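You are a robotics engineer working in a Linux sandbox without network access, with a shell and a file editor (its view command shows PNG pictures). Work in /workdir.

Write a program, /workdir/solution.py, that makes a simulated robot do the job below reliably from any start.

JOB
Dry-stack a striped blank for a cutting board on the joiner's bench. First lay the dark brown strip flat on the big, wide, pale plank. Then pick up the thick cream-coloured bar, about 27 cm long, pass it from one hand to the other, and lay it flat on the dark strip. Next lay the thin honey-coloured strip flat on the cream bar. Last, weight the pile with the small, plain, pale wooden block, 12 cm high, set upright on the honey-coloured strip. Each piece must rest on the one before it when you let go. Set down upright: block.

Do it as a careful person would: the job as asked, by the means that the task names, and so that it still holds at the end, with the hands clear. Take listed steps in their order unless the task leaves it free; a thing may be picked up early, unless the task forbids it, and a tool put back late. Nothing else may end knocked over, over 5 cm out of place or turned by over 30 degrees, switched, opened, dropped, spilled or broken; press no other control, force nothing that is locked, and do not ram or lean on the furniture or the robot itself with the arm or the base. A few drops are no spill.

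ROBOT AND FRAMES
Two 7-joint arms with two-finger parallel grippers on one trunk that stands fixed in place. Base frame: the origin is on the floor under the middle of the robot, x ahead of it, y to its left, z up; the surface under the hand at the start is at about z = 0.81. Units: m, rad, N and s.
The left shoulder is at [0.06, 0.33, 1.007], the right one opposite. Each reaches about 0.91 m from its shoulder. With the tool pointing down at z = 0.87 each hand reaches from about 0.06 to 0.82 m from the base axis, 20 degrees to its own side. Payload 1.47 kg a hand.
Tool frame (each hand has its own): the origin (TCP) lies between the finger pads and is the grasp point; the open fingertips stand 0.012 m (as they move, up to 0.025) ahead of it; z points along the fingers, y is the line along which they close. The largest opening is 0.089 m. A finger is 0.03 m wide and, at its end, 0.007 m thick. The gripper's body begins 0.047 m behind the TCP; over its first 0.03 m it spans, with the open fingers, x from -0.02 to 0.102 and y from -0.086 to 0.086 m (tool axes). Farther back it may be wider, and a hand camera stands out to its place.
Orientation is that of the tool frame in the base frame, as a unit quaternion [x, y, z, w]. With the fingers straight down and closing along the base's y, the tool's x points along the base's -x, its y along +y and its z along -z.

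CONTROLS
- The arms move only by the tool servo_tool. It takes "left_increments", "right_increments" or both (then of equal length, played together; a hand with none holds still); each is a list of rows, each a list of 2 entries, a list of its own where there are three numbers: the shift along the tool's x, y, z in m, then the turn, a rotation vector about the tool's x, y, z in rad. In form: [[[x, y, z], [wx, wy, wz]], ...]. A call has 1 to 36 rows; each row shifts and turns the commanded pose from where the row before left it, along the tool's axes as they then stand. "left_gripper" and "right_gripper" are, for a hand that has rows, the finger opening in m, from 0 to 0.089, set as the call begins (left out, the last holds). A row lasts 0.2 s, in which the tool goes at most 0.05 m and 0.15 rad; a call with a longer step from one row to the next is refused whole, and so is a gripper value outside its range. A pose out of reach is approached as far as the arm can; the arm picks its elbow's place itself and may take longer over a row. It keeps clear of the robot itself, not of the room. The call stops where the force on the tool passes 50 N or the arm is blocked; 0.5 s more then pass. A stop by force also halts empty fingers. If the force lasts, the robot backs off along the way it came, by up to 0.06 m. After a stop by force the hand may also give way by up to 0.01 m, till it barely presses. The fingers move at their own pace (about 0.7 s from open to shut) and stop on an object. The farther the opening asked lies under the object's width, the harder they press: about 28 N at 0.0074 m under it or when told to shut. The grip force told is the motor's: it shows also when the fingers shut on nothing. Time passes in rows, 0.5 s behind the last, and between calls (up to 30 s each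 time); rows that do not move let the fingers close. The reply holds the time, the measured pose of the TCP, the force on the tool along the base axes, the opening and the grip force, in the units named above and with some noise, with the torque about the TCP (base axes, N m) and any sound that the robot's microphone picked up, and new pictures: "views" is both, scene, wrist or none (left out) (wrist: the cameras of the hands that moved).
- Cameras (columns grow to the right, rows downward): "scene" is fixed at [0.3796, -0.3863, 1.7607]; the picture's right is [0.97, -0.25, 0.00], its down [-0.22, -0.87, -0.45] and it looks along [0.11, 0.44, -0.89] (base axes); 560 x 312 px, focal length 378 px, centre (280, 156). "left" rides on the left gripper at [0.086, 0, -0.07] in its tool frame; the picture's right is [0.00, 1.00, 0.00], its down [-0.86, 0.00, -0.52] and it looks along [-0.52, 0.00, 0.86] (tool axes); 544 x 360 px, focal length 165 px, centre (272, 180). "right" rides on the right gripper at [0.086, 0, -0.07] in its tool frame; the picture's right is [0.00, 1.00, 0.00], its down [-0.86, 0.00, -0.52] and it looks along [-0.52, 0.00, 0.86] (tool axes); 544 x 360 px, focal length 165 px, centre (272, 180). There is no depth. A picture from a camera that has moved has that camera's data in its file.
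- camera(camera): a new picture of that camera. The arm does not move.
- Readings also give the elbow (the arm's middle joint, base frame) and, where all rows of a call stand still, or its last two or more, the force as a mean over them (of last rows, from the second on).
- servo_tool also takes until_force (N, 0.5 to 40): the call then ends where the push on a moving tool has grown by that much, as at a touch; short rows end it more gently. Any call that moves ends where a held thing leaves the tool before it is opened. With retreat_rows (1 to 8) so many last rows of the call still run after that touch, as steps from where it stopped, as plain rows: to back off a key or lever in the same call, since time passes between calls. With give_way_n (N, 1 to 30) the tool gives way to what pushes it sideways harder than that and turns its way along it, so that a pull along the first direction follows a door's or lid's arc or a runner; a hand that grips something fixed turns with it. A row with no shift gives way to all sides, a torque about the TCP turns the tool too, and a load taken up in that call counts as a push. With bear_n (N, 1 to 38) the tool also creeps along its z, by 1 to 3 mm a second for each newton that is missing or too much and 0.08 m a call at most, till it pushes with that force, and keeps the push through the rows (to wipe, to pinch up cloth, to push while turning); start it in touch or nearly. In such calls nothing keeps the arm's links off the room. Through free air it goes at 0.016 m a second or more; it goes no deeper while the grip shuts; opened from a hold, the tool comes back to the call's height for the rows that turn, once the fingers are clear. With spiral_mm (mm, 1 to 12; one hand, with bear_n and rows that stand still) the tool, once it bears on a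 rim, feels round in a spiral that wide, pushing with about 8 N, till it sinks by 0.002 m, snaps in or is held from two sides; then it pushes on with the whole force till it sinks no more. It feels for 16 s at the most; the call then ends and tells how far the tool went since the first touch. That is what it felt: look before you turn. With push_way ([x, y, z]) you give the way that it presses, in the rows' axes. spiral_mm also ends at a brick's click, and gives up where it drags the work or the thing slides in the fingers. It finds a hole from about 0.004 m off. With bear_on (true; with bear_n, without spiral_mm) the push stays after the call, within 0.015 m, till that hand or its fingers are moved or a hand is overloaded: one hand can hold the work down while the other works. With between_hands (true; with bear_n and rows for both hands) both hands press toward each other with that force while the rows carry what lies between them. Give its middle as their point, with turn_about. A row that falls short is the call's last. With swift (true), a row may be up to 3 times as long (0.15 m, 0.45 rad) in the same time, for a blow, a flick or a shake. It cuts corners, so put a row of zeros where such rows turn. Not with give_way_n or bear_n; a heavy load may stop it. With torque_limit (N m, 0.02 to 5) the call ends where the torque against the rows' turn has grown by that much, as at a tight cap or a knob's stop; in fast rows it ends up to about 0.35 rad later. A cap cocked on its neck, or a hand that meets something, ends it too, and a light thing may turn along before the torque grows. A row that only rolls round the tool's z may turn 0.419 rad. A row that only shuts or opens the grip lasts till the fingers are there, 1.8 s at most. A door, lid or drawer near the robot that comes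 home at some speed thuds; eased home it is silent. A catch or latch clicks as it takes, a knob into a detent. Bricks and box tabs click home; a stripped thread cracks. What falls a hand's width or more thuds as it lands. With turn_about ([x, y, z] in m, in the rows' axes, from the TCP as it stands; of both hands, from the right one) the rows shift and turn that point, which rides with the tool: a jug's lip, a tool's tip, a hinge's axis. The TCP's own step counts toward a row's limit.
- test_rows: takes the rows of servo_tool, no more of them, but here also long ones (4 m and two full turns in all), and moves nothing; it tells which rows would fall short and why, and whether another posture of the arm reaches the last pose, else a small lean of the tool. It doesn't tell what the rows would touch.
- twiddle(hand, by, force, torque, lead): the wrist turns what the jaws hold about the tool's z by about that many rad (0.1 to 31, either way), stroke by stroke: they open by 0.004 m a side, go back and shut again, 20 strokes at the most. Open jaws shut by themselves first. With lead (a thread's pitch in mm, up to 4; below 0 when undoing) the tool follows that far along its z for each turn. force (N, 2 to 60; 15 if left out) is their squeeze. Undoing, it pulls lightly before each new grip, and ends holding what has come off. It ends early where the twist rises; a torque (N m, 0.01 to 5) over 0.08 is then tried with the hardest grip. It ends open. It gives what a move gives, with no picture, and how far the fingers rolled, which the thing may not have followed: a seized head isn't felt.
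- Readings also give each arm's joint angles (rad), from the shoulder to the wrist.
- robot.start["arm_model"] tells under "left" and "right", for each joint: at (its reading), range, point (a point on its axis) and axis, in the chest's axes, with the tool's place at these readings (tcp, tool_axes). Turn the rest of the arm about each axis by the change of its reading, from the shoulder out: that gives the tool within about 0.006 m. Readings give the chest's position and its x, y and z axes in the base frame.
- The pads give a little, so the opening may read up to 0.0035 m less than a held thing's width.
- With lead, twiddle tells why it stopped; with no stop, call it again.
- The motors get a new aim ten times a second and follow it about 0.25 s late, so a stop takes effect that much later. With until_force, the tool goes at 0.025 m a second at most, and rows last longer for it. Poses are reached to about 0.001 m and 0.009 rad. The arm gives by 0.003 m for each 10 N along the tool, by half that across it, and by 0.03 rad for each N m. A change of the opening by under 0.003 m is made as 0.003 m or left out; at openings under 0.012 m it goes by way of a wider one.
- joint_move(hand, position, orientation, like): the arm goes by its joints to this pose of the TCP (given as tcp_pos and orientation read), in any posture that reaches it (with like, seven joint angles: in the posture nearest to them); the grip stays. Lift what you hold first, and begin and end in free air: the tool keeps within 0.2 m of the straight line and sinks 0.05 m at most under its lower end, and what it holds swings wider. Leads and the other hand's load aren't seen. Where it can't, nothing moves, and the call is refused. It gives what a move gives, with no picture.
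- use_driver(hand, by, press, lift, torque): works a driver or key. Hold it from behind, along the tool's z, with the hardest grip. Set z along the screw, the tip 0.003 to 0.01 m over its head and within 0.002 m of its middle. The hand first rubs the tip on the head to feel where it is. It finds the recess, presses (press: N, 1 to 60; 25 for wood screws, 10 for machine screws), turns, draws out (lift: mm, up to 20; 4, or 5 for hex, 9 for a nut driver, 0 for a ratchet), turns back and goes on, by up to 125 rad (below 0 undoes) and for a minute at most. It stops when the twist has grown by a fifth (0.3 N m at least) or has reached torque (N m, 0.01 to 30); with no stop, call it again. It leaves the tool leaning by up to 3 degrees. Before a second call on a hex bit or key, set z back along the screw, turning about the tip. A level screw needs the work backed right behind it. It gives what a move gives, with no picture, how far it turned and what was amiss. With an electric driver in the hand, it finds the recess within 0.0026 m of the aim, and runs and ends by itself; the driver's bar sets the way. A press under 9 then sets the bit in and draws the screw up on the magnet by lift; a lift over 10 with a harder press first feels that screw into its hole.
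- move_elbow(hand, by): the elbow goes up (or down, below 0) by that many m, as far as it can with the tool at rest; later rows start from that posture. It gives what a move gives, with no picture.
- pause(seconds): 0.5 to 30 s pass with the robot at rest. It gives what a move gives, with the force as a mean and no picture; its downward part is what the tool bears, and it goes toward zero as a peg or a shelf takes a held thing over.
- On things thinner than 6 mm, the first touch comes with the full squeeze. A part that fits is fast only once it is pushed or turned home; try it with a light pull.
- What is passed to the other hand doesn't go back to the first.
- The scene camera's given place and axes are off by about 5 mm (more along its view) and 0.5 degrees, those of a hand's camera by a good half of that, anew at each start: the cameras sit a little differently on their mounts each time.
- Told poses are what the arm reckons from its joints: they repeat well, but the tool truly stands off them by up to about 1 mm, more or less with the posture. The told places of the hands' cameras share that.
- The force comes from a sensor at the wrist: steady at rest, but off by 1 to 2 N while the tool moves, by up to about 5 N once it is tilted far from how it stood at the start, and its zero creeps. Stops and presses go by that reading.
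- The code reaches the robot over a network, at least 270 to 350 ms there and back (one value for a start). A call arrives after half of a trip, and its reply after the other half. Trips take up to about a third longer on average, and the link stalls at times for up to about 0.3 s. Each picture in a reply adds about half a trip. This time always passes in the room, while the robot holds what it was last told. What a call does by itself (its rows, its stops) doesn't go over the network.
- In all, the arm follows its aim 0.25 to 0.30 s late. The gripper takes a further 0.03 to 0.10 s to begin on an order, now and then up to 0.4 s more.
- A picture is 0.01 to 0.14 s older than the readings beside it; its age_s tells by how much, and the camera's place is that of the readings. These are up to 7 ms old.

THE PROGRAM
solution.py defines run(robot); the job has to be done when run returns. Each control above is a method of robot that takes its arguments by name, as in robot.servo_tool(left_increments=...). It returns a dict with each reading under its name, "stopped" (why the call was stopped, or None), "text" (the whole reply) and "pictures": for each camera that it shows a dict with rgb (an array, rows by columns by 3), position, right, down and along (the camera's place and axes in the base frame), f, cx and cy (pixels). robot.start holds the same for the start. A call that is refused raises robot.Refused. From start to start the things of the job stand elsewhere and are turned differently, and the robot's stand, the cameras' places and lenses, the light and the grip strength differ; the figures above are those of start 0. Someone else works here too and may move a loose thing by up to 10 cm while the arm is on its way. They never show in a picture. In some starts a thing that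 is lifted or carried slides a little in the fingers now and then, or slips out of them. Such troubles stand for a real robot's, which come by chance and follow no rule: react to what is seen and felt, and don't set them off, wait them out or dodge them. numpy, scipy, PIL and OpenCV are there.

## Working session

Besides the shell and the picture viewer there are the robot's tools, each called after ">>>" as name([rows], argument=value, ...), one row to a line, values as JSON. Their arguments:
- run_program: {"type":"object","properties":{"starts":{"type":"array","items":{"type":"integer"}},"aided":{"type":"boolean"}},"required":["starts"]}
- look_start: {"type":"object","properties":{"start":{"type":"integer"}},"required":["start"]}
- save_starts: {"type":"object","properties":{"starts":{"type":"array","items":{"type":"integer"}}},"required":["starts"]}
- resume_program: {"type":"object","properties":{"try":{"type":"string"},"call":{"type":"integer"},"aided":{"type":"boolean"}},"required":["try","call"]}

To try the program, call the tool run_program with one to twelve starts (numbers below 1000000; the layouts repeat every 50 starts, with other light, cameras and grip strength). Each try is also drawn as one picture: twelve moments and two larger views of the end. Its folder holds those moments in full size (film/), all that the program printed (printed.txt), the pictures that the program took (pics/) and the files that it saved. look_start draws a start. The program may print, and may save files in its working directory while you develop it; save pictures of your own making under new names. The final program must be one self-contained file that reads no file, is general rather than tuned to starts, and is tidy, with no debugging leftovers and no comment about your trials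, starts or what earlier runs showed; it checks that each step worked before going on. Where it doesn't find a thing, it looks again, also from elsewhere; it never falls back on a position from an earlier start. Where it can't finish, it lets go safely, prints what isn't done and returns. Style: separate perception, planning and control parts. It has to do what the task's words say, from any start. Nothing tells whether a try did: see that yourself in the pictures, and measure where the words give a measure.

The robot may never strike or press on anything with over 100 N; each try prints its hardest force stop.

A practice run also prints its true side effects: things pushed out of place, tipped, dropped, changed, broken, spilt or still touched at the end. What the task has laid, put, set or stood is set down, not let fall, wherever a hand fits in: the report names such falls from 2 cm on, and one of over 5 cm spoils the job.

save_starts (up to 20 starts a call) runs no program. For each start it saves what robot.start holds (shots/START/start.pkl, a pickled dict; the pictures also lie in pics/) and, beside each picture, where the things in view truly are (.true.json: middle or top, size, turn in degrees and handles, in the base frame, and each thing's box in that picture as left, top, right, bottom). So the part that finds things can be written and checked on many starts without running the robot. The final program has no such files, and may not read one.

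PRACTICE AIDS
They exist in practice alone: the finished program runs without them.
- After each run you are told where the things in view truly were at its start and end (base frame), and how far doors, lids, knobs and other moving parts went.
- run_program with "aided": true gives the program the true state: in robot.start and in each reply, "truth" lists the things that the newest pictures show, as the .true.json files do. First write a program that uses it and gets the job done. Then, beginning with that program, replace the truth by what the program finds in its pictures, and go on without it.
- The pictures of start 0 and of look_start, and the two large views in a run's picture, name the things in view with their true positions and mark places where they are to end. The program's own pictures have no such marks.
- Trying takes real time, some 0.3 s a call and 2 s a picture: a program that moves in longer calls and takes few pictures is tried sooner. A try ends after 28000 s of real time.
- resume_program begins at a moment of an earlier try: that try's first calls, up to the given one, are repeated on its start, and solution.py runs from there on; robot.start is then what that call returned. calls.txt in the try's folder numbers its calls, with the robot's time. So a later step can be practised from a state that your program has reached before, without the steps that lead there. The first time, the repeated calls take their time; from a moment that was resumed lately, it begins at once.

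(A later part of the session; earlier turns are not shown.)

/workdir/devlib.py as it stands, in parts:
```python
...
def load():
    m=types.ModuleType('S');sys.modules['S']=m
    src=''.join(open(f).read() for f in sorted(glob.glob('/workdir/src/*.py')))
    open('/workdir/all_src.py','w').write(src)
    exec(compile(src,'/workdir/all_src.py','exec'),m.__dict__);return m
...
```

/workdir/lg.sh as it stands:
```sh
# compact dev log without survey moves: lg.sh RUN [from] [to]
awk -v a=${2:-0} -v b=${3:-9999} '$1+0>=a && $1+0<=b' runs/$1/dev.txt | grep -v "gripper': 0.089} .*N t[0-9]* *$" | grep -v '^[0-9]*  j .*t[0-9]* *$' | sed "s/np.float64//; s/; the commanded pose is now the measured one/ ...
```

View /workdir/v/a.png

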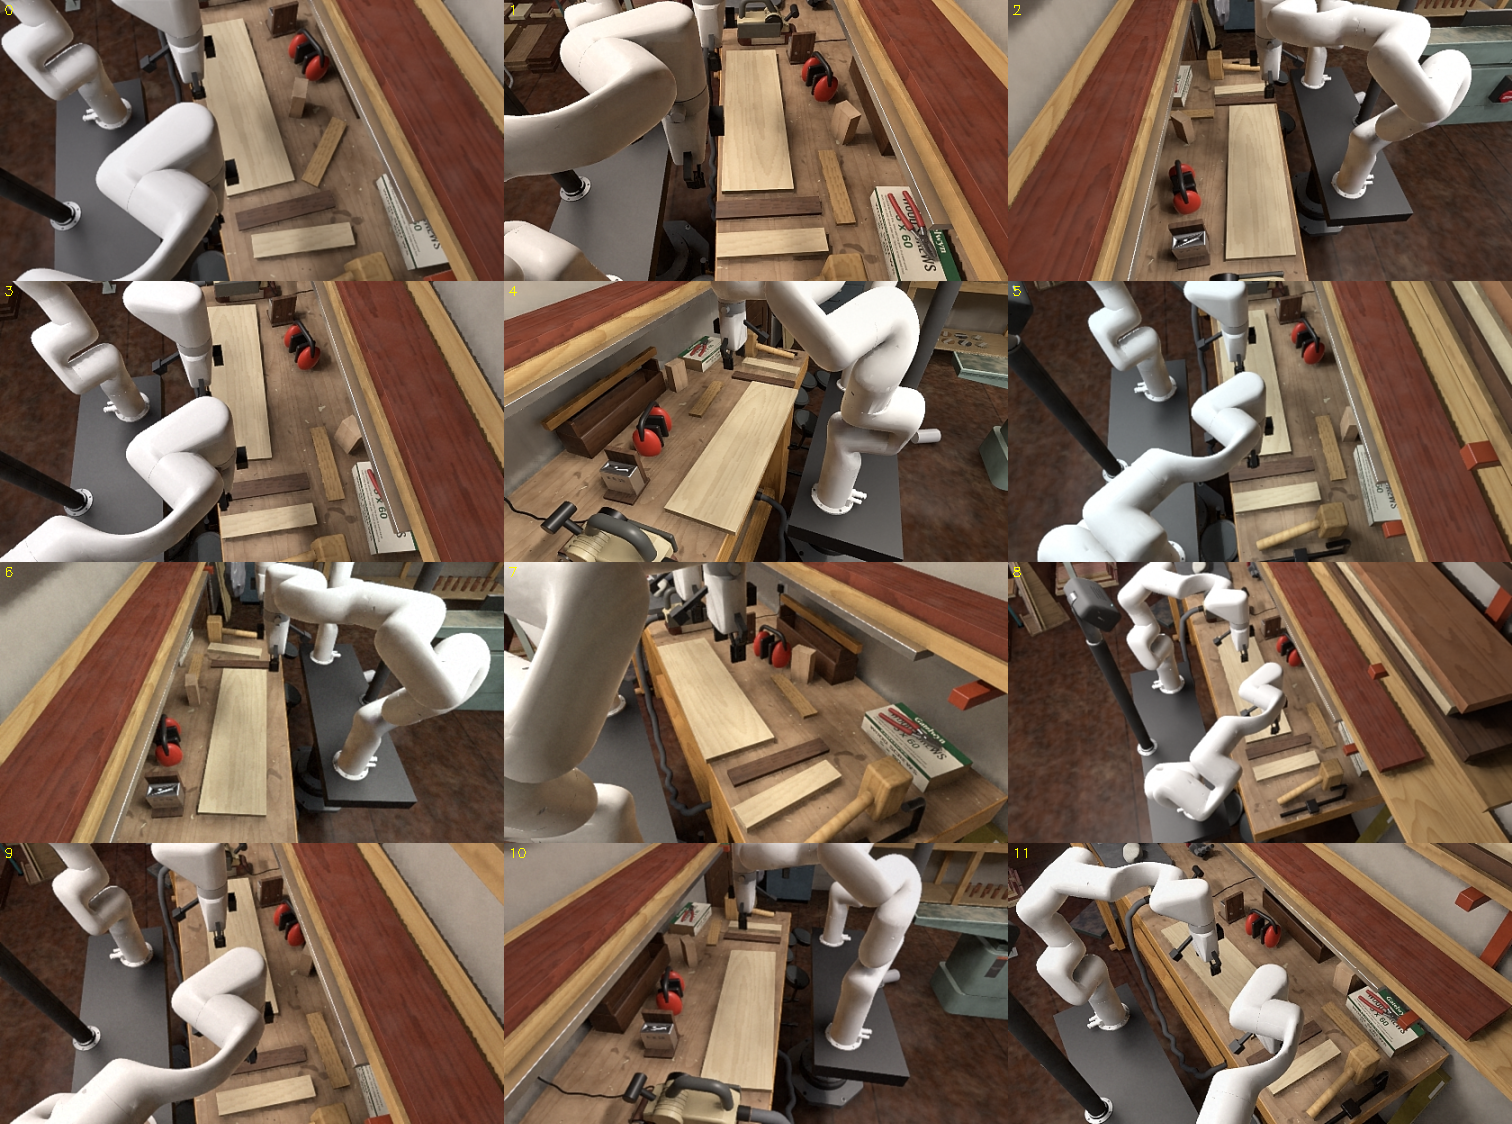

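```bash
cd /workdir && sh lg.sh 013_start5 | grep -v '^[0-9]* \. .*N t[0-9]* *$' | cut -c1-150 | tail -n +4
```

```text
28 plan_pick dark strip left 1.1 None [2.4s]
30 relocate dark strip 1v moved 1.0 err(-0.6 -0.9 0.0 | -0.4) e0.60 t0.83 s1.00 =0.60 [0.4s]
32 TRUTH dark strip [0.48, -0.057, 0.817] 0.0 -> [0.479, -0.063, 0.817] 0.0 0
33 TRUTH dark strip [0.479, -0.063, 0.817] 0.0 -> [0.474, -0.087, 0.817] 2.0 0
33 nudged dark strip moved 1.8 err(5.2 29.4 0.0 | -3.1) e0.06 t0.42 s1.00 =0.04 [0.0s]
34 ## Setback: the dark strip is no longer under the hand.
66 relocate plank 12v moved 0.1 err(1.1 -0.2 0.0 | -0.3) e0.66 t0.87 s1.00 =0.66 [2.6s]
66 relocate block 12v moved 0.1 err(0.5 -0.7 0.0 | 0.7) e0.49 t0.92 s1.00 =0.49 [1.0s]
66 relocate honey strip 12v moved 0.1 err(-0.2 -0.7 0.0 | -0.1) e0.48 t0.90 s1.00 =0.48 [1.3s]
66 relocate cream bar 12v moved 0.3 err(0.0 -0.3 0.0 | -0.2) e0.60 t0.87 s1.00 =0.60 [1.4s]
66 relocate dark strip 12v moved 25.0 err(-0.8 -0.6 0.0 | 0.3) e0.55 t0.87 s1.00 =0.55 [1.3s]
66 plan_pick dark strip right 4.1 w50+8 off+50 lean12 camU [1.6s]
66 plan_pick dark strip left 4.1 None [1.2s]
68 relocate dark strip 1v moved 1.0 err(-0.0 -0.0 0.0 | 0.3) e0.50 t0.66 s1.00 =0.48 [0.4s]
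71 nudged dark strip moved 0.4 err(-0.4 -0.0 0.0 | 0.3) e0.49 t0.62 s1.00 =0.45 [0.0s]
73 . r 15 {'until_force': 5.0} [ 0.526 -0.084 0.845] F [ 0.5 0.3 -0.6] op 0.0580 0N t181 stopped in row 15 (right hand): TOUCH; the commanded pose now
74 ## Setback: the right hand touched something on its way to the dark strip.
106 relocate plank 12v moved 0.1 err(1.2 -0.1 0.0 | -0.3) e0.67 t0.88 s1.00 =0.67 [3.4s]
106 relocate block 12v moved 0.2 err(0.6 -0.8 0.0 | 0.6) e0.48 t0.92 s1.00 =0.48 [1.5s]
106 relocate honey strip 12v moved 0.1 err(-0.1 -0.8 0.0 | -0.1) e0.48 t0.91 s1.00 =0.48 [1.6s]
106 relocate cream bar 12v moved 0.1 err(-0.0 -0.2 0.0 | -0.3) e0.61 t0.86 s1.00 =0.61 [1.8s]
106 relocate dark strip 12v moved 0.9 err(-0.7 -0.6 0.0 | 0.3) e0.55 t0.86 s1.00 =0.55 [2.2s]
106 plan_pick dark strip right 4.5 w50+8 off+65 lean0 cam- [2.6s]
106 plan_pick dark strip left 4.5 None [1.6s]
108 relocate dark strip 1v moved 0.6 err(-0.8 -0.5 0.0 | 0.1) e0.57 t0.87 s0.73 =0.57 [0.4s]
111 nudged dark strip moved 0.5 err(-0.8 -1.0 0.0 | 0.2) e0.56 t0.83 s0.68 =0.56 [0.0s]
113 . r 15 {'until_force': 5.0} [ 0.538 -0.086 0.845] F [-0.3 -0.3 0. ] op 0.0580 0N t276 stopped in row 13 (right hand): TOUCH; the commanded pose no
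114 ## Setback: the right hand touched something on its way to the dark strip.
146 relocate plank 12v moved 0.1 err(1.2 -0.2 0.0 | -0.3) e0.67 t0.85 s1.00 =0.67 [3.0s]
146 relocate block 12v moved 0.2 err(0.6 -0.7 0.0 | 0.7) e0.48 t0.91 s1.00 =0.48 [1.1s]
146 relocate honey strip 12v moved 0.1 err(-0.1 -0.7 0.0 | -0.1) e0.48 t0.89 s1.00 =0.48 [1.5s]
146 relocate cream bar 12v moved 0.3 err(0.2 -0.2 0.0 | -0.3) e0.61 t0.82 s1.00 =0.61 [1.5s]
146 relocate dark strip 12v moved 0.6 err(-1.0 -0.6 0.0 | 0.4) e0.55 t0.85 s1.00 =0.55 [2.0s]
146 plan_pick dark strip right 4.7 w50+8 off+50 lean24 camT [1.6s]
146 plan_pick dark strip left 4.7 None [1.3s]
148 relocate dark strip 1v moved 1.0 err(-0.4 0.1 0.0 | 0.1) e0.59 t0.78 s1.00 =0.59 [0.4s]
151 nudged dark strip moved 1.0 err(0.5 -0.1 0.0 | 0.1) e0.53 t0.67 s0.68 =0.52 [0.0s]
153 . r 15 {'until_force': 5.0} [ 0.521 -0.086 0.845] F [-0.3 0.2 0.2] op 0.0580 0N t367 stopped in row 14 (right hand): TOUCH; the commanded pose now
154 ## Setback: the right hand touched something on its way to the dark strip.
186 relocate plank 12v moved 0.1 err(1.1 -0.2 0.0 | -0.3) e0.66 t0.85 s1.00 =0.66 [2.9s]
186 relocate block 12v moved 0.1 err(0.7 -0.7 0.0 | 0.6) e0.49 t0.92 s1.00 =0.49 [1.1s]
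186 relocate honey strip 12v moved 0.1 err(-0.1 -0.7 0.0 | -0.1) e0.48 t0.90 s1.00 =0.48 [1.3s]
186 relocate cream bar 12v moved 0.4 err(-0.3 -0.2 0.0 | -0.3) e0.62 t0.81 s1.00 =0.62 [1.3s]
186 relocate dark strip 12v moved 0.9 err(-0.8 -0.6 0.0 | 0.3) e0.55 t0.86 s1.00 =0.55 [1.4s]
186 plan_pick dark strip right 5.0 w50+8 off+85 lean0 cam- [1.6s]
186 plan_pick dark strip left 5.0 None [1.2s]
186 plan_drag 0.6 [0.026 0.015 0. ] [0.4s]
186 plan_drag 0.4 [0.026 0.015 0. ] [0.3s]
188 relocate dark strip 1v moved 0.7 err(-1.2 -1.2 0.0 | 0.3) e0.56 t0.68 s0.66 =0.55 [0.3s]
189 . r 27 {'until_force': 5.0} [ 0.481 -0.092 0.852] F [0.3 0.4 0.1] op 0.0194 0N t455 stopped in row 24 (right hand): TOUCH; the commanded pose now 
191 TRUTH dark strip [0.474, -0.087, 0.817] 2.0 -> [0.498, -0.072, 0.817] 3.0 0
222 relocate plank 12v moved 0.1 err(1.2 -0.2 0.0 | -0.3) e0.66 t0.87 s1.00 =0.66 [4.5s]
222 relocate block 12v moved 0.2 err(0.6 -0.7 0.0 | 0.6) e0.48 t0.92 s1.00 =0.48 [2.3s]
222 relocate honey strip 12v moved 0.1 err(-0.2 -0.7 0.0 | -0.1) e0.49 t0.90 s1.00 =0.49 [2.2s]
222 relocate cream bar 12v moved 0.2 err(-0.4 -0.3 0.0 | -0.2) e0.62 t0.87 s1.00 =0.62 [2.0s]
222 relocate dark strip 12v moved 0.6 err(0.2 -0.1 0.0 | -0.6) e0.56 t0.85 s1.00 =0.56 [2.5s]
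222 plan_pick dark strip right 1.3 w50+21 off+0 lean12 camU [4.5s]
222 plan_pick dark strip left 1.3 None [3.6s]
224 relocate dark strip 1v moved 3.7 err(-3.5 -0.2 0.0 | -0.6) e0.46 t0.68 s1.00 =0.45 [0.5s]
227 nudged dark strip moved 0.2 err(-3.5 -0.0 0.0 | -0.6) e0.52 t0.59 s0.84 =0.47 [0.0s]
232 check_grip right err(-4.1 -0.3 0.2 | -0.5) tilt 0.2/0 e0.58 t0.36 s0.61 =0.38 [0.0s]
232 plan_put 0.5 [0.3s]
235 check_grip right err(1.1 3.5 -0.4 | -0.4) tilt 0.6/0 e0.48 t0.73 s0.64 =0.48 [0.0s]
235 relocate plank 2v moved 2.8 err(-0.9 1.6 0.0 | -0.5) e0.64 t0.92 s0.59 =0.64 [1.9s]
235 nudged plank moved 2.3 err(-1.0 0.6 0.0 | -0.5) e0.64 t0.92 s0.59 =0.64 [0.1s]
237 check_grip right err(0.4 3.4 -0.5 | -0.3) tilt 0.1/0 e0.70 t0.68 s0.61 =0.69 [0.0s]
239 . r 28 {'until_force': 5.0} [0.436 0.243 0.858] F [-0.9 -0.3 1.2] op 0.0500 27N t581 stopped in row 22 (right hand): TOUCH; the commanded pose now
246 relocate plank 3v moved 1.9 err(0.1 1.1 0.0 | -0.2) e0.67 t0.91 s0.79 =0.67 [2.2s]
246 relocate dark strip 3v moved 3.4 err(0.1 0.6 0.0 | -0.3) e0.53 t0.87 s0.86 =0.53 [0.7s]
246 ## The dark strip is laid.
246 plan_pick cream bar right 2.2 w60+29 off-35 lean24 camU [2.4s]
246 plan_pick cream bar left 2.2 None [1.4s]
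248 relocate cream bar 1v moved 0.6 err(-0.8 -0.8 0.0 | -0.2) e0.63 t0.78 s1.00 =0.63 [0.4s]
251 nudged cream bar moved 0.3 err(-0.6 -0.8 0.0 | -0.1) e0.63 t0.75 s1.00 =0.63 [0.0s]
256 check_grip right err(-0.1 -0.7 0.4 | -0.0) tilt 0.4/0 e0.47 t0.60 s0.80 =0.42 [0.0s]
256 plan_put 0.7 [0.8s]
260 check_grip right err(0.6 -0.7 0.4 | -0.2) tilt 0.6/0 e0.50 t0.60 s0.78 =0.45 [0.0s]
260 plan_pick cream bar left 1.3 w60+29 off+35 lean24 camU [1.1s]
263 check_grip right err(0.6 -0.8 0.6 | -0.2) tilt 0.7/0 e0.62 t0.70 s0.80 =0.62 [0.0s]
267 check_grip right err(0.6 -0.8 0.7 | -0.2) tilt 0.7/0 e0.62 t0.64 s0.80 =0.58 [0.1s]
274 plan_put 0.3 [0.3s]
276 FAULT cream bar [0.516 0.234 0.886]
276 ## Setback: injected slip.
308 relocate plank 12v moved 1.5 err(0.9 -0.1 0.0 | -0.3) e0.65 t0.85 s0.85 =0.65 [3.2s]
308 relocate dark strip 12v moved 0.6 err(0.6 0.8 0.0 | -0.3) e0.60 t0.84 s1.00 =0.60 [1.7s]
308 relocate block 12v moved 0.1 err(0.6 -0.7 0.0 | 0.6) e0.49 t0.91 s1.00 =0.49 [1.2s]
308 relocate honey strip 12v moved 0.0 err(-0.2 -0.7 0.0 | -0.1) e0.48 t0.90 s1.00 =0.48 [1.5s]
308 relocate cream bar 12v moved 3.6 err(1.5 0.3 0.0 | -0.0) e0.55 t0.80 s1.00 =0.55 [1.3s]
308 plan_pick cream bar left 0.9 w60+29 off+0 lean0 cam- [3.3s]
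310 relocate cream bar 1v moved 101.9 err(-130.3 6.1 0.0 | 0.6) e0.67 t0.93 s0.59 =0.67 [0.3s]
310 ## Setback: the cream bar is not where it was.
342 relocate plank 12v moved 0.1 err(1.0 -0.1 0.0 | -0.3) e0.66 t0.88 s0.84 =0.66 [2.8s]
342 relocate dark strip 12v moved 0.1 err(0.7 0.9 0.0 | -0.3) e0.60 t0.85 s1.00 =0.60 [1.3s]
342 relocate block 12v moved 0.0 err(0.6 -0.7 0.0 | 0.6) e0.49 t0.92 s1.00 =0.49 [1.1s]
342 relocate honey strip 12v moved 0.0 err(-0.2 -0.8 0.0 | -0.1) e0.48 t0.91 s1.00 =0.48 [1.3s]
342 relocate cream bar 12v moved 0.1 err(1.6 0.4 0.0 | -0.0) e0.55 t0.90 s1.00 =0.55 [1.3s]
342 plan_pick cream bar left 1.1 w60+29 off+0 lean12 camT [4.5s]
344 relocate cream bar 1v moved 118.7 err(-126.7 67.5 0.0 | 0.6) e0.59 t0.90 s0.68 =0.59 [0.5s]
344 ## Setback: the cream bar is not where it was.
376 relocate plank 12v moved 0.1 err(0.9 -0.2 0.0 | -0.3) e0.65 t0.86 s0.84 =0.65 [2.8s]
376 relocate dark strip 12v moved 0.2 err(0.6 0.8 0.0 | -0.3) e0.60 t0.84 s1.00 =0.60 [1.3s]
376 relocate block 12v moved 0.2 err(0.4 -0.7 0.0 | 0.6) e0.48 t0.92 s1.00 =0.48 [1.1s]
376 relocate honey strip 12v moved 0.2 err(-0.4 -0.8 0.0 | -0.1) e0.48 t0.90 s1.00 =0.48 [1.3s]
376 relocate cream bar 12v moved 0.1 err(1.5 0.3 0.0 | -0.0) e0.55 t0.82 s1.00 =0.55 [1.3s]
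376 plan_pick cream bar left 1.1 w60+29 off+0 lean34 camT [3.4s]
376 plan_drag 0.4 [-0. -0.1 0. ] [0.3s]
376 plan_drag 0.6 [-0. -0.1 0. ] [0.4s]
378 relocate cream bar 1v moved 0.6 err(1.9 0.8 0.0 | -0.1) e0.51 t0.88 s0.91 =0.51 [0.4s]
379 . l 27 {'until_force': 5.0} [0.526 0.239 0.881] F [ 0.8 -0.5 0.5] op 0.0205 0N t922 stopped in row 23 (left hand): TOUCH; the commanded pose now l
381 TRUTH cream bar [0.517, 0.235, 0.841] 85.0 -> [0.519, 0.138, 0.841] 81.0 0
412 relocate plank 12v moved 0.2 err(0.9 -0.1 0.0 | -0.3) e0.67 t0.89 s0.83 =0.67 [3.5s]
412 relocate dark strip 12v moved 0.0 err(0.6 0.7 0.0 | -0.3) e0.60 t0.85 s1.00 =0.60 [2.4s]
412 relocate block 12v moved 0.1 err(0.5 -0.7 0.0 | 0.7) e0.49 t0.92 s1.00 =0.49 [1.8s]
412 relocate honey strip 12v moved 0.2 err(-0.2 -0.6 0.0 | -0.1) e0.48 t0.91 s1.00 =0.48 [2.2s]
412 relocate cream bar 12v moved 8.9 err(1.2 -0.9 0.0 | 0.4) e0.54 t0.91 s1.00 =0.54 [2.4s]
412 plan_pick cream bar left 1.0 w60+29 off+0 lean0 cam- [6.5s]
414 relocate cream bar 1v moved 1.5 err(1.6 0.5 0.0 | 0.2) e0.51 t0.93 s1.00 =0.51 [0.5s]
417 nudged cream bar moved 0.2 err(1.4 0.5 0.0 | 0.2) e0.46 t0.88 s0.82 =0.46 [0.0s]
422 check_grip left err(1.1 1.1 -0.7 | 0.4) tilt 0.2/0 e0.56 t0.75 s0.35 =0.48 [0.0s]
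422 plan_put 0.3 [0.4s]
425 check_grip left err(0.2 1.5 0.2 | 0.2) tilt 0.5/0 e0.70 t0.78 s0.32 =0.57 [0.1s]
425 relocate plank 2v moved 1.0 err(-0.1 -0.1 0.0 | -0.3) e0.81 t0.92 s0.12 =0.50 [2.1s]
425 nudged plank moved 1.0 err(-0.1 -0.1 0.0 | -0.3) e0.81 t0.92 s0.12 =0.50 [0.0s]
425 relocate dark strip 2v moved 6.9 err(0.1 -6.1 0.0 | -0.6) e0.76 t0.60 s0.43 =0.64 [0.7s]
425 nudged dark strip moved 0.5 err(0.5 0.7 0.0 | -0.5) e0.67 t0.59 s0.46 =0.58 [0.0s]
427 check_grip left err(0.9 1.3 -0.9 | -0.4) tilt 0.6/1 e0.59 t0.80 s0.34 =0.50 [0.0s]
429 . l 28 {'until_force': 5.0} [0.436 0.241 0.867] F [ 0.9 -1. -2. ] op 0.0601 27N t1046 stopped in row 20 (left hand): TOUCH; the commanded pose now
436 relocate plank 3v moved 1.7 err(0.6 1.2 0.0 | -0.1) e0.68 t0.93 s0.81 =0.68 [2.7s]
436 relocate cream bar 3v moved 0.6 err(0.8 1.5 0.0 | -0.1) e0.44 t0.93 s1.00 =0.44 [1.0s]
436 ## The cream bar is laid.
436 plan_pick honey strip right 3.1 w50+34 off+20 lean34 camT [3.7s]
436 plan_pick honey strip left 3.1 None [0.6s]
438 relocate honey strip 1v moved 0.9 err(-0.3 -1.5 0.0 | -0.2) e0.66 t0.72 s0.76 =0.66 [0.4s]
441 nudged honey strip moved 0.1 err(-0.2 -1.4 0.0 | -0.2) e0.63 t0.71 s0.76 =0.63 [0.0s]
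446 check_grip right err(-0.6 -1.3 0.3 | -0.1) tilt 0.4/0 e0.61 t0.56 s0.41 =0.47 [0.0s]
446 plan_put 0.5 [0.3s]
449 check_grip right err(-0.5 -0.0 2.8 | -0.2) tilt 2.3/0 e0.53 t0.61 s0.39 =0.43 [0.1s]
449 relocate plank 2v moved 1.0 err(-0.1 1.3 0.0 | -0.3) e0.67 t0.91 s0.63 =0.67 [1.7s]
449 nudged plank moved 1.0 err(-0.1 1.3 0.0 | -0.3) e0.67 t0.91 s0.62 =0.67 [0.1s]
449 relocate cream bar 2v moved 0.6 err(0.2 1.5 0.0 | -0.2) e0.42 t0.76 s0.43 =0.39 [0.6s]
449 nudged cream bar moved 0.6 err(0.2 1.5 0.0 | -0.2) e0.42 t0.76 s0.43 =0.39 [0.0s]
451 check_grip right err(-0.5 -0.9 0.7 | -0.3) tilt 1.6/2 e0.72 t0.47 s0.39 =0.50 [0.0s]
453 . r 28 {'until_force': 5.0} [0.438 0.261 0.895] F [-0.6 -0.4 -0.2] op 0.0500 26N t1102 stopped in row 20 (right hand): TOUCH; the commanded pose n
460 relocate plank 3v moved 0.8 err(0.4 1.3 0.0 | -0.2) e0.68 t0.90 s0.64 =0.68 [2.1s]
460 relocate honey strip 3v moved 1.2 err(1.0 -0.6 -0.0 | -0.2) e0.56 t0.63 s0.76 =0.52 [0.5s]
460 ## The honey strip is laid.
460 plan_pick block left 2.2 w70+19 off+0 lean42 camU [2.6s]
460 plan_pick block right 2.2 None [0.4s]
462 relocate block 1v moved 2.6 err(2.8 0.5 0.0 | 0.2) e0.50 t0.96 s1.00 =0.50 [0.4s]
465 nudged block moved 0.1 err(2.9 0.5 0.0 | 0.1) e0.44 t0.50 s1.00 =0.35 [0.0s]
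470 check_grip left err(2.5 0.2 0.7 | 0.0) tilt 0.6/0 e0.55 t0.50 s0.47 =0.42 [0.1s]
470 plan_put 0.8 [0.3s]
473 FAULT block [0.512 0.226 0.984]
473 ## Setback: injected slip.
477 ## Not done: block
477 cpu 241
```

```bash
cd /workdir && cat runs/013_start7/printed.txt; ls runs/013_start7; python3 - <<'E'
import pickle,numpy as np
L=pickle.load(open('runs/013_start7/log.pkl','rb'));last={}
for i,(n,k,r) in enumerate(L):
    for t in r.get('truth') or []:
        if t['name'] in('maple plank','walnut strip','maple offcut','oak strip','beech block') or 'centre' not in t: continue
        o=last.get(t['name'])
        if o and np.linalg.norm(np.subtract(o[1],t['centre']))>.002: print(t['name'],o,'->',i,t['centre'])
        last[t['name']]=(i,t['centre'])
E
sh lg.sh 013_start7 137 152
```

```text
The dark strip is laid.
Setback: the right hand was stopped: stopped in row 11 (right hand): the held thing left the tool; the commanded pose is now the measured one.
The cream bar is laid.
Setback: injected slip.
The honey strip is laid.
Setback: injected slip.
The block is laid.
calls.txt
dev.txt
film
film.png
log.pkl
pics
printed.txt
snap.pkl
solution.py
wood shaving (40, [0.485, 0.859, 0.848]) -> 40 [0.416, 0.893, 0.819]
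wood shaving (40, [0.416, 0.893, 0.819]) -> 41 [0.485, 0.859, 0.848]
wood shaving (41, [0.485, 0.859, 0.848]) -> 41 [0.416, 0.893, 0.819]
wood shaving (41, [0.416, 0.893, 0.819]) -> 42 [0.485, 0.859, 0.848]
wood shaving (42, [0.485, 0.859, 0.848]) -> 42 [0.416, 0.893, 0.819]
wood shaving (42, [0.416, 0.893, 0.819]) -> 43 [0.485, 0.859, 0.848]
wood shaving (43, [0.485, 0.859, 0.848]) -> 43 [0.416, 0.893, 0.819]
wood shaving (43, [0.416, 0.893, 0.819]) -> 44 [0.485, 0.859, 0.848]
wood shaving (44, [0.485, 0.859, 0.848]) -> 44 [0.416, 0.893, 0.819]
wood shaving (44, [0.416, 0.893, 0.819]) -> 45 [0.485, 0.859, 0.848]
wood shaving (45, [0.485, 0.859, 0.848]) -> 45 [0.416, 0.893, 0.819]
wood shaving (45, [0.416, 0.893, 0.819]) -> 46 [0.485, 0.859, 0.848]
wood shaving (46, [0.485, 0.859, 0.848]) -> 46 [0.416, 0.893, 0.819]
wood shaving (46, [0.416, 0.893, 0.819]) -> 47 [0.485, 0.859, 0.848]
wood shaving (47, [0.485, 0.859, 0.848]) -> 47 [0.416, 0.893, 0.819]
wood shaving (47, [0.416, 0.893, 0.819]) -> 48 [0.485, 0.859, 0.848]
wood shaving (48, [0.485, 0.859, 0.848]) -> 48 [0.416, 0.893, 0.819]
wood shaving (48, [0.416, 0.893, 0.819]) -> 49 [0.485, 0.859, 0.848]
wood shaving (49, [0.485, 0.859, 0.848]) -> 49 [0.416, 0.893, 0.819]
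wood shaving (49, [0.416, 0.893, 0.819]) -> 50 [0.485, 0.859, 0.848]
wood shaving (50, [0.485, 0.859, 0.848]) -> 50 [0.416, 0.893, 0.819]
wood shaving (50, [0.416, 0.893, 0.819]) -> 51 [0.485, 0.859, 0.848]
wood shaving (51, [0.485, 0.859, 0.848]) -> 51 [0.416, 0.893, 0.819]
wood shaving (51, [0.416, 0.893, 0.819]) -> 52 [0.485, 0.859, 0.848]
wood shaving (52, [0.485, 0.859, 0.848]) -> 52 [0.416, 0.893, 0.819]
wood shaving (52, [0.416, 0.893, 0.819]) -> 53 [0.485, 0.859, 0.848]
wood shaving (66, [0.485, 0.859, 0.848]) -> 66 [0.416, 0.893, 0.819]
wood shaving (66, [0.416, 0.893, 0.819]) -> 67 [0.485, 0.859, 0.848]
wood shaving (67, [0.485, 0.859, 0.848]) -> 67 [0.416, 0.893, 0.819]
wood shaving (67, [0.416, 0.893, 0.819]) -> 108 [0.485, 0.859, 0.848]
wood shaving (108, [0.485, 0.859, 0.848]) -> 108 [0.416, 0.893, 0.819]
wood shaving (108, [0.416, 0.893, 0.819]) -> 109 [0.485, 0.859, 0.848]
wood shaving (109, [0.485, 0.859, 0.848]) -> 109 [0.416, 0.893, 0.819]
wood shaving (109, [0.416, 0.893, 0.819]) -> 136 [0.485, 0.859, 0.848]
wood shaving (136, [0.485, 0.859, 0.848]) -> 136 [0.416, 0.893, 0.819]
wood shaving (136, [0.416, 0.893, 0.819]) -> 137 [0.485, 0.859, 0.848]
wood shaving (137, [0.485, 0.859, 0.848]) -> 137 [0.416, 0.893, 0.819]
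pliers (148, [0.729, -0.252, 0.878]) -> 149 [0.723, -0.281, 0.878]
screw carton (148, [0.736, -0.27, 0.84]) -> 149 [0.732, -0.299, 0.84]
wood shaving (137, [0.416, 0.893, 0.819]) -> 206 [0.485, 0.859, 0.848]
wood shaving (206, [0.485, 0.859, 0.848]) -> 206 [0.416, 0.893, 0.819]
wood shaving (206, [0.416, 0.893, 0.819]) -> 207 [0.485, 0.859, 0.848]
wood shaving (207, [0.485, 0.859, 0.848]) -> 207 [0.416, 0.893, 0.819]
wood shaving (207, [0.416, 0.893, 0.819]) -> 275 [0.485, 0.859, 0.848]
wood shaving (275, [0.485, 0.859, 0.848]) -> 275 [0.416, 0.893, 0.819]
wood shaving (275, [0.416, 0.893, 0.819]) -> 276 [0.485, 0.859, 0.848]
wood shaving (276, [0.485, 0.859, 0.848]) -> 276 [0.416, 0.893, 0.819]
137 relocate plank 3v moved 1.2 err(-1.6 -0.4 0.0 | -0.1) e0.67 t0.93 s0.88 =0.67 [1.9s]
137 relocate cream bar 3v moved 3.7 err(-0.5 -0.7 0.0 | 0.1) e0.53 t0.94 s1.00 =0.53 [0.7s]
137 ## The cream bar is laid.
137 plan_pick honey strip left 7.6 w50+34 off+0 lean34 camU [33.3s]
137 plan_pick honey strip right 7.6 None [0.5s]
138 . l 20 [0.496 0.295 1.042] F [ 0.1 -0.3 0.7] op 0.0886 0N t370 
139 . l 20 [0.652 0.097 0.939] F [-0.3 -0.2 -0.1] op 0.0886 0N t375 
140 relocate honey strip 1v moved 1.6 err(-0.7 -1.4 0.0 | 0.1) e0.53 t0.73 s1.00 =0.53 [0.4s]
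141 . l 1 {g: 0.084} [0.652 0.097 0.939] F [-0.5 -0.2 0.3] op 0.0836 0N t377 
142 . l 8 [0.671 0.064 0.886] F [-0.6 0.1 0.4] op 0.0836 0N t379 
143 nudged honey strip moved 0.8 err(-0.2 -0.8 0.0 | 0.2) e0.52 t0.63 s0.91 =0.49 [0.0s]
144 . l 3 [0.673 0.063 0.881] F [0. 0.2 0.3] op 0.0836 0N t381 
145 . l 15 {'until_force': 5.0} [0.688 0.04 0.839] F [-0.5 0.2 0.3] op 0.0836 0N t385 
146 . l 1 {g: 0.035} [0.687 0.04 0.84 ] F [-0.6 0.2 0.7] op 0.0500 28N t387 
147 . l 7 [0.687 0.04 0.866] F [-0.2 0.1 -1.1] op 0.0500 28N t389 
148 check_grip left err(-0.4 -0.9 -0.6 | 0.1) tilt 0.1/0 e0.60 t0.44 s0.56 =0.44 [0.0s]
148 plan_put 16.0 [2.0s]
149 . l 23 [ 0.484 -0.103 0.931] F [-0.3 -0.1 -1.2] op 0.0500 28N t397 
150 . l 23 [0.299 0.104 0.956] F [ 0.3 0. -1. ] op 0.0500 28N t403 
151 FAULT honey strip [0.301 0.101 0.932]
151 ## Setback: injected slip.
151 plan_travel 2.0 [1.4s]
```

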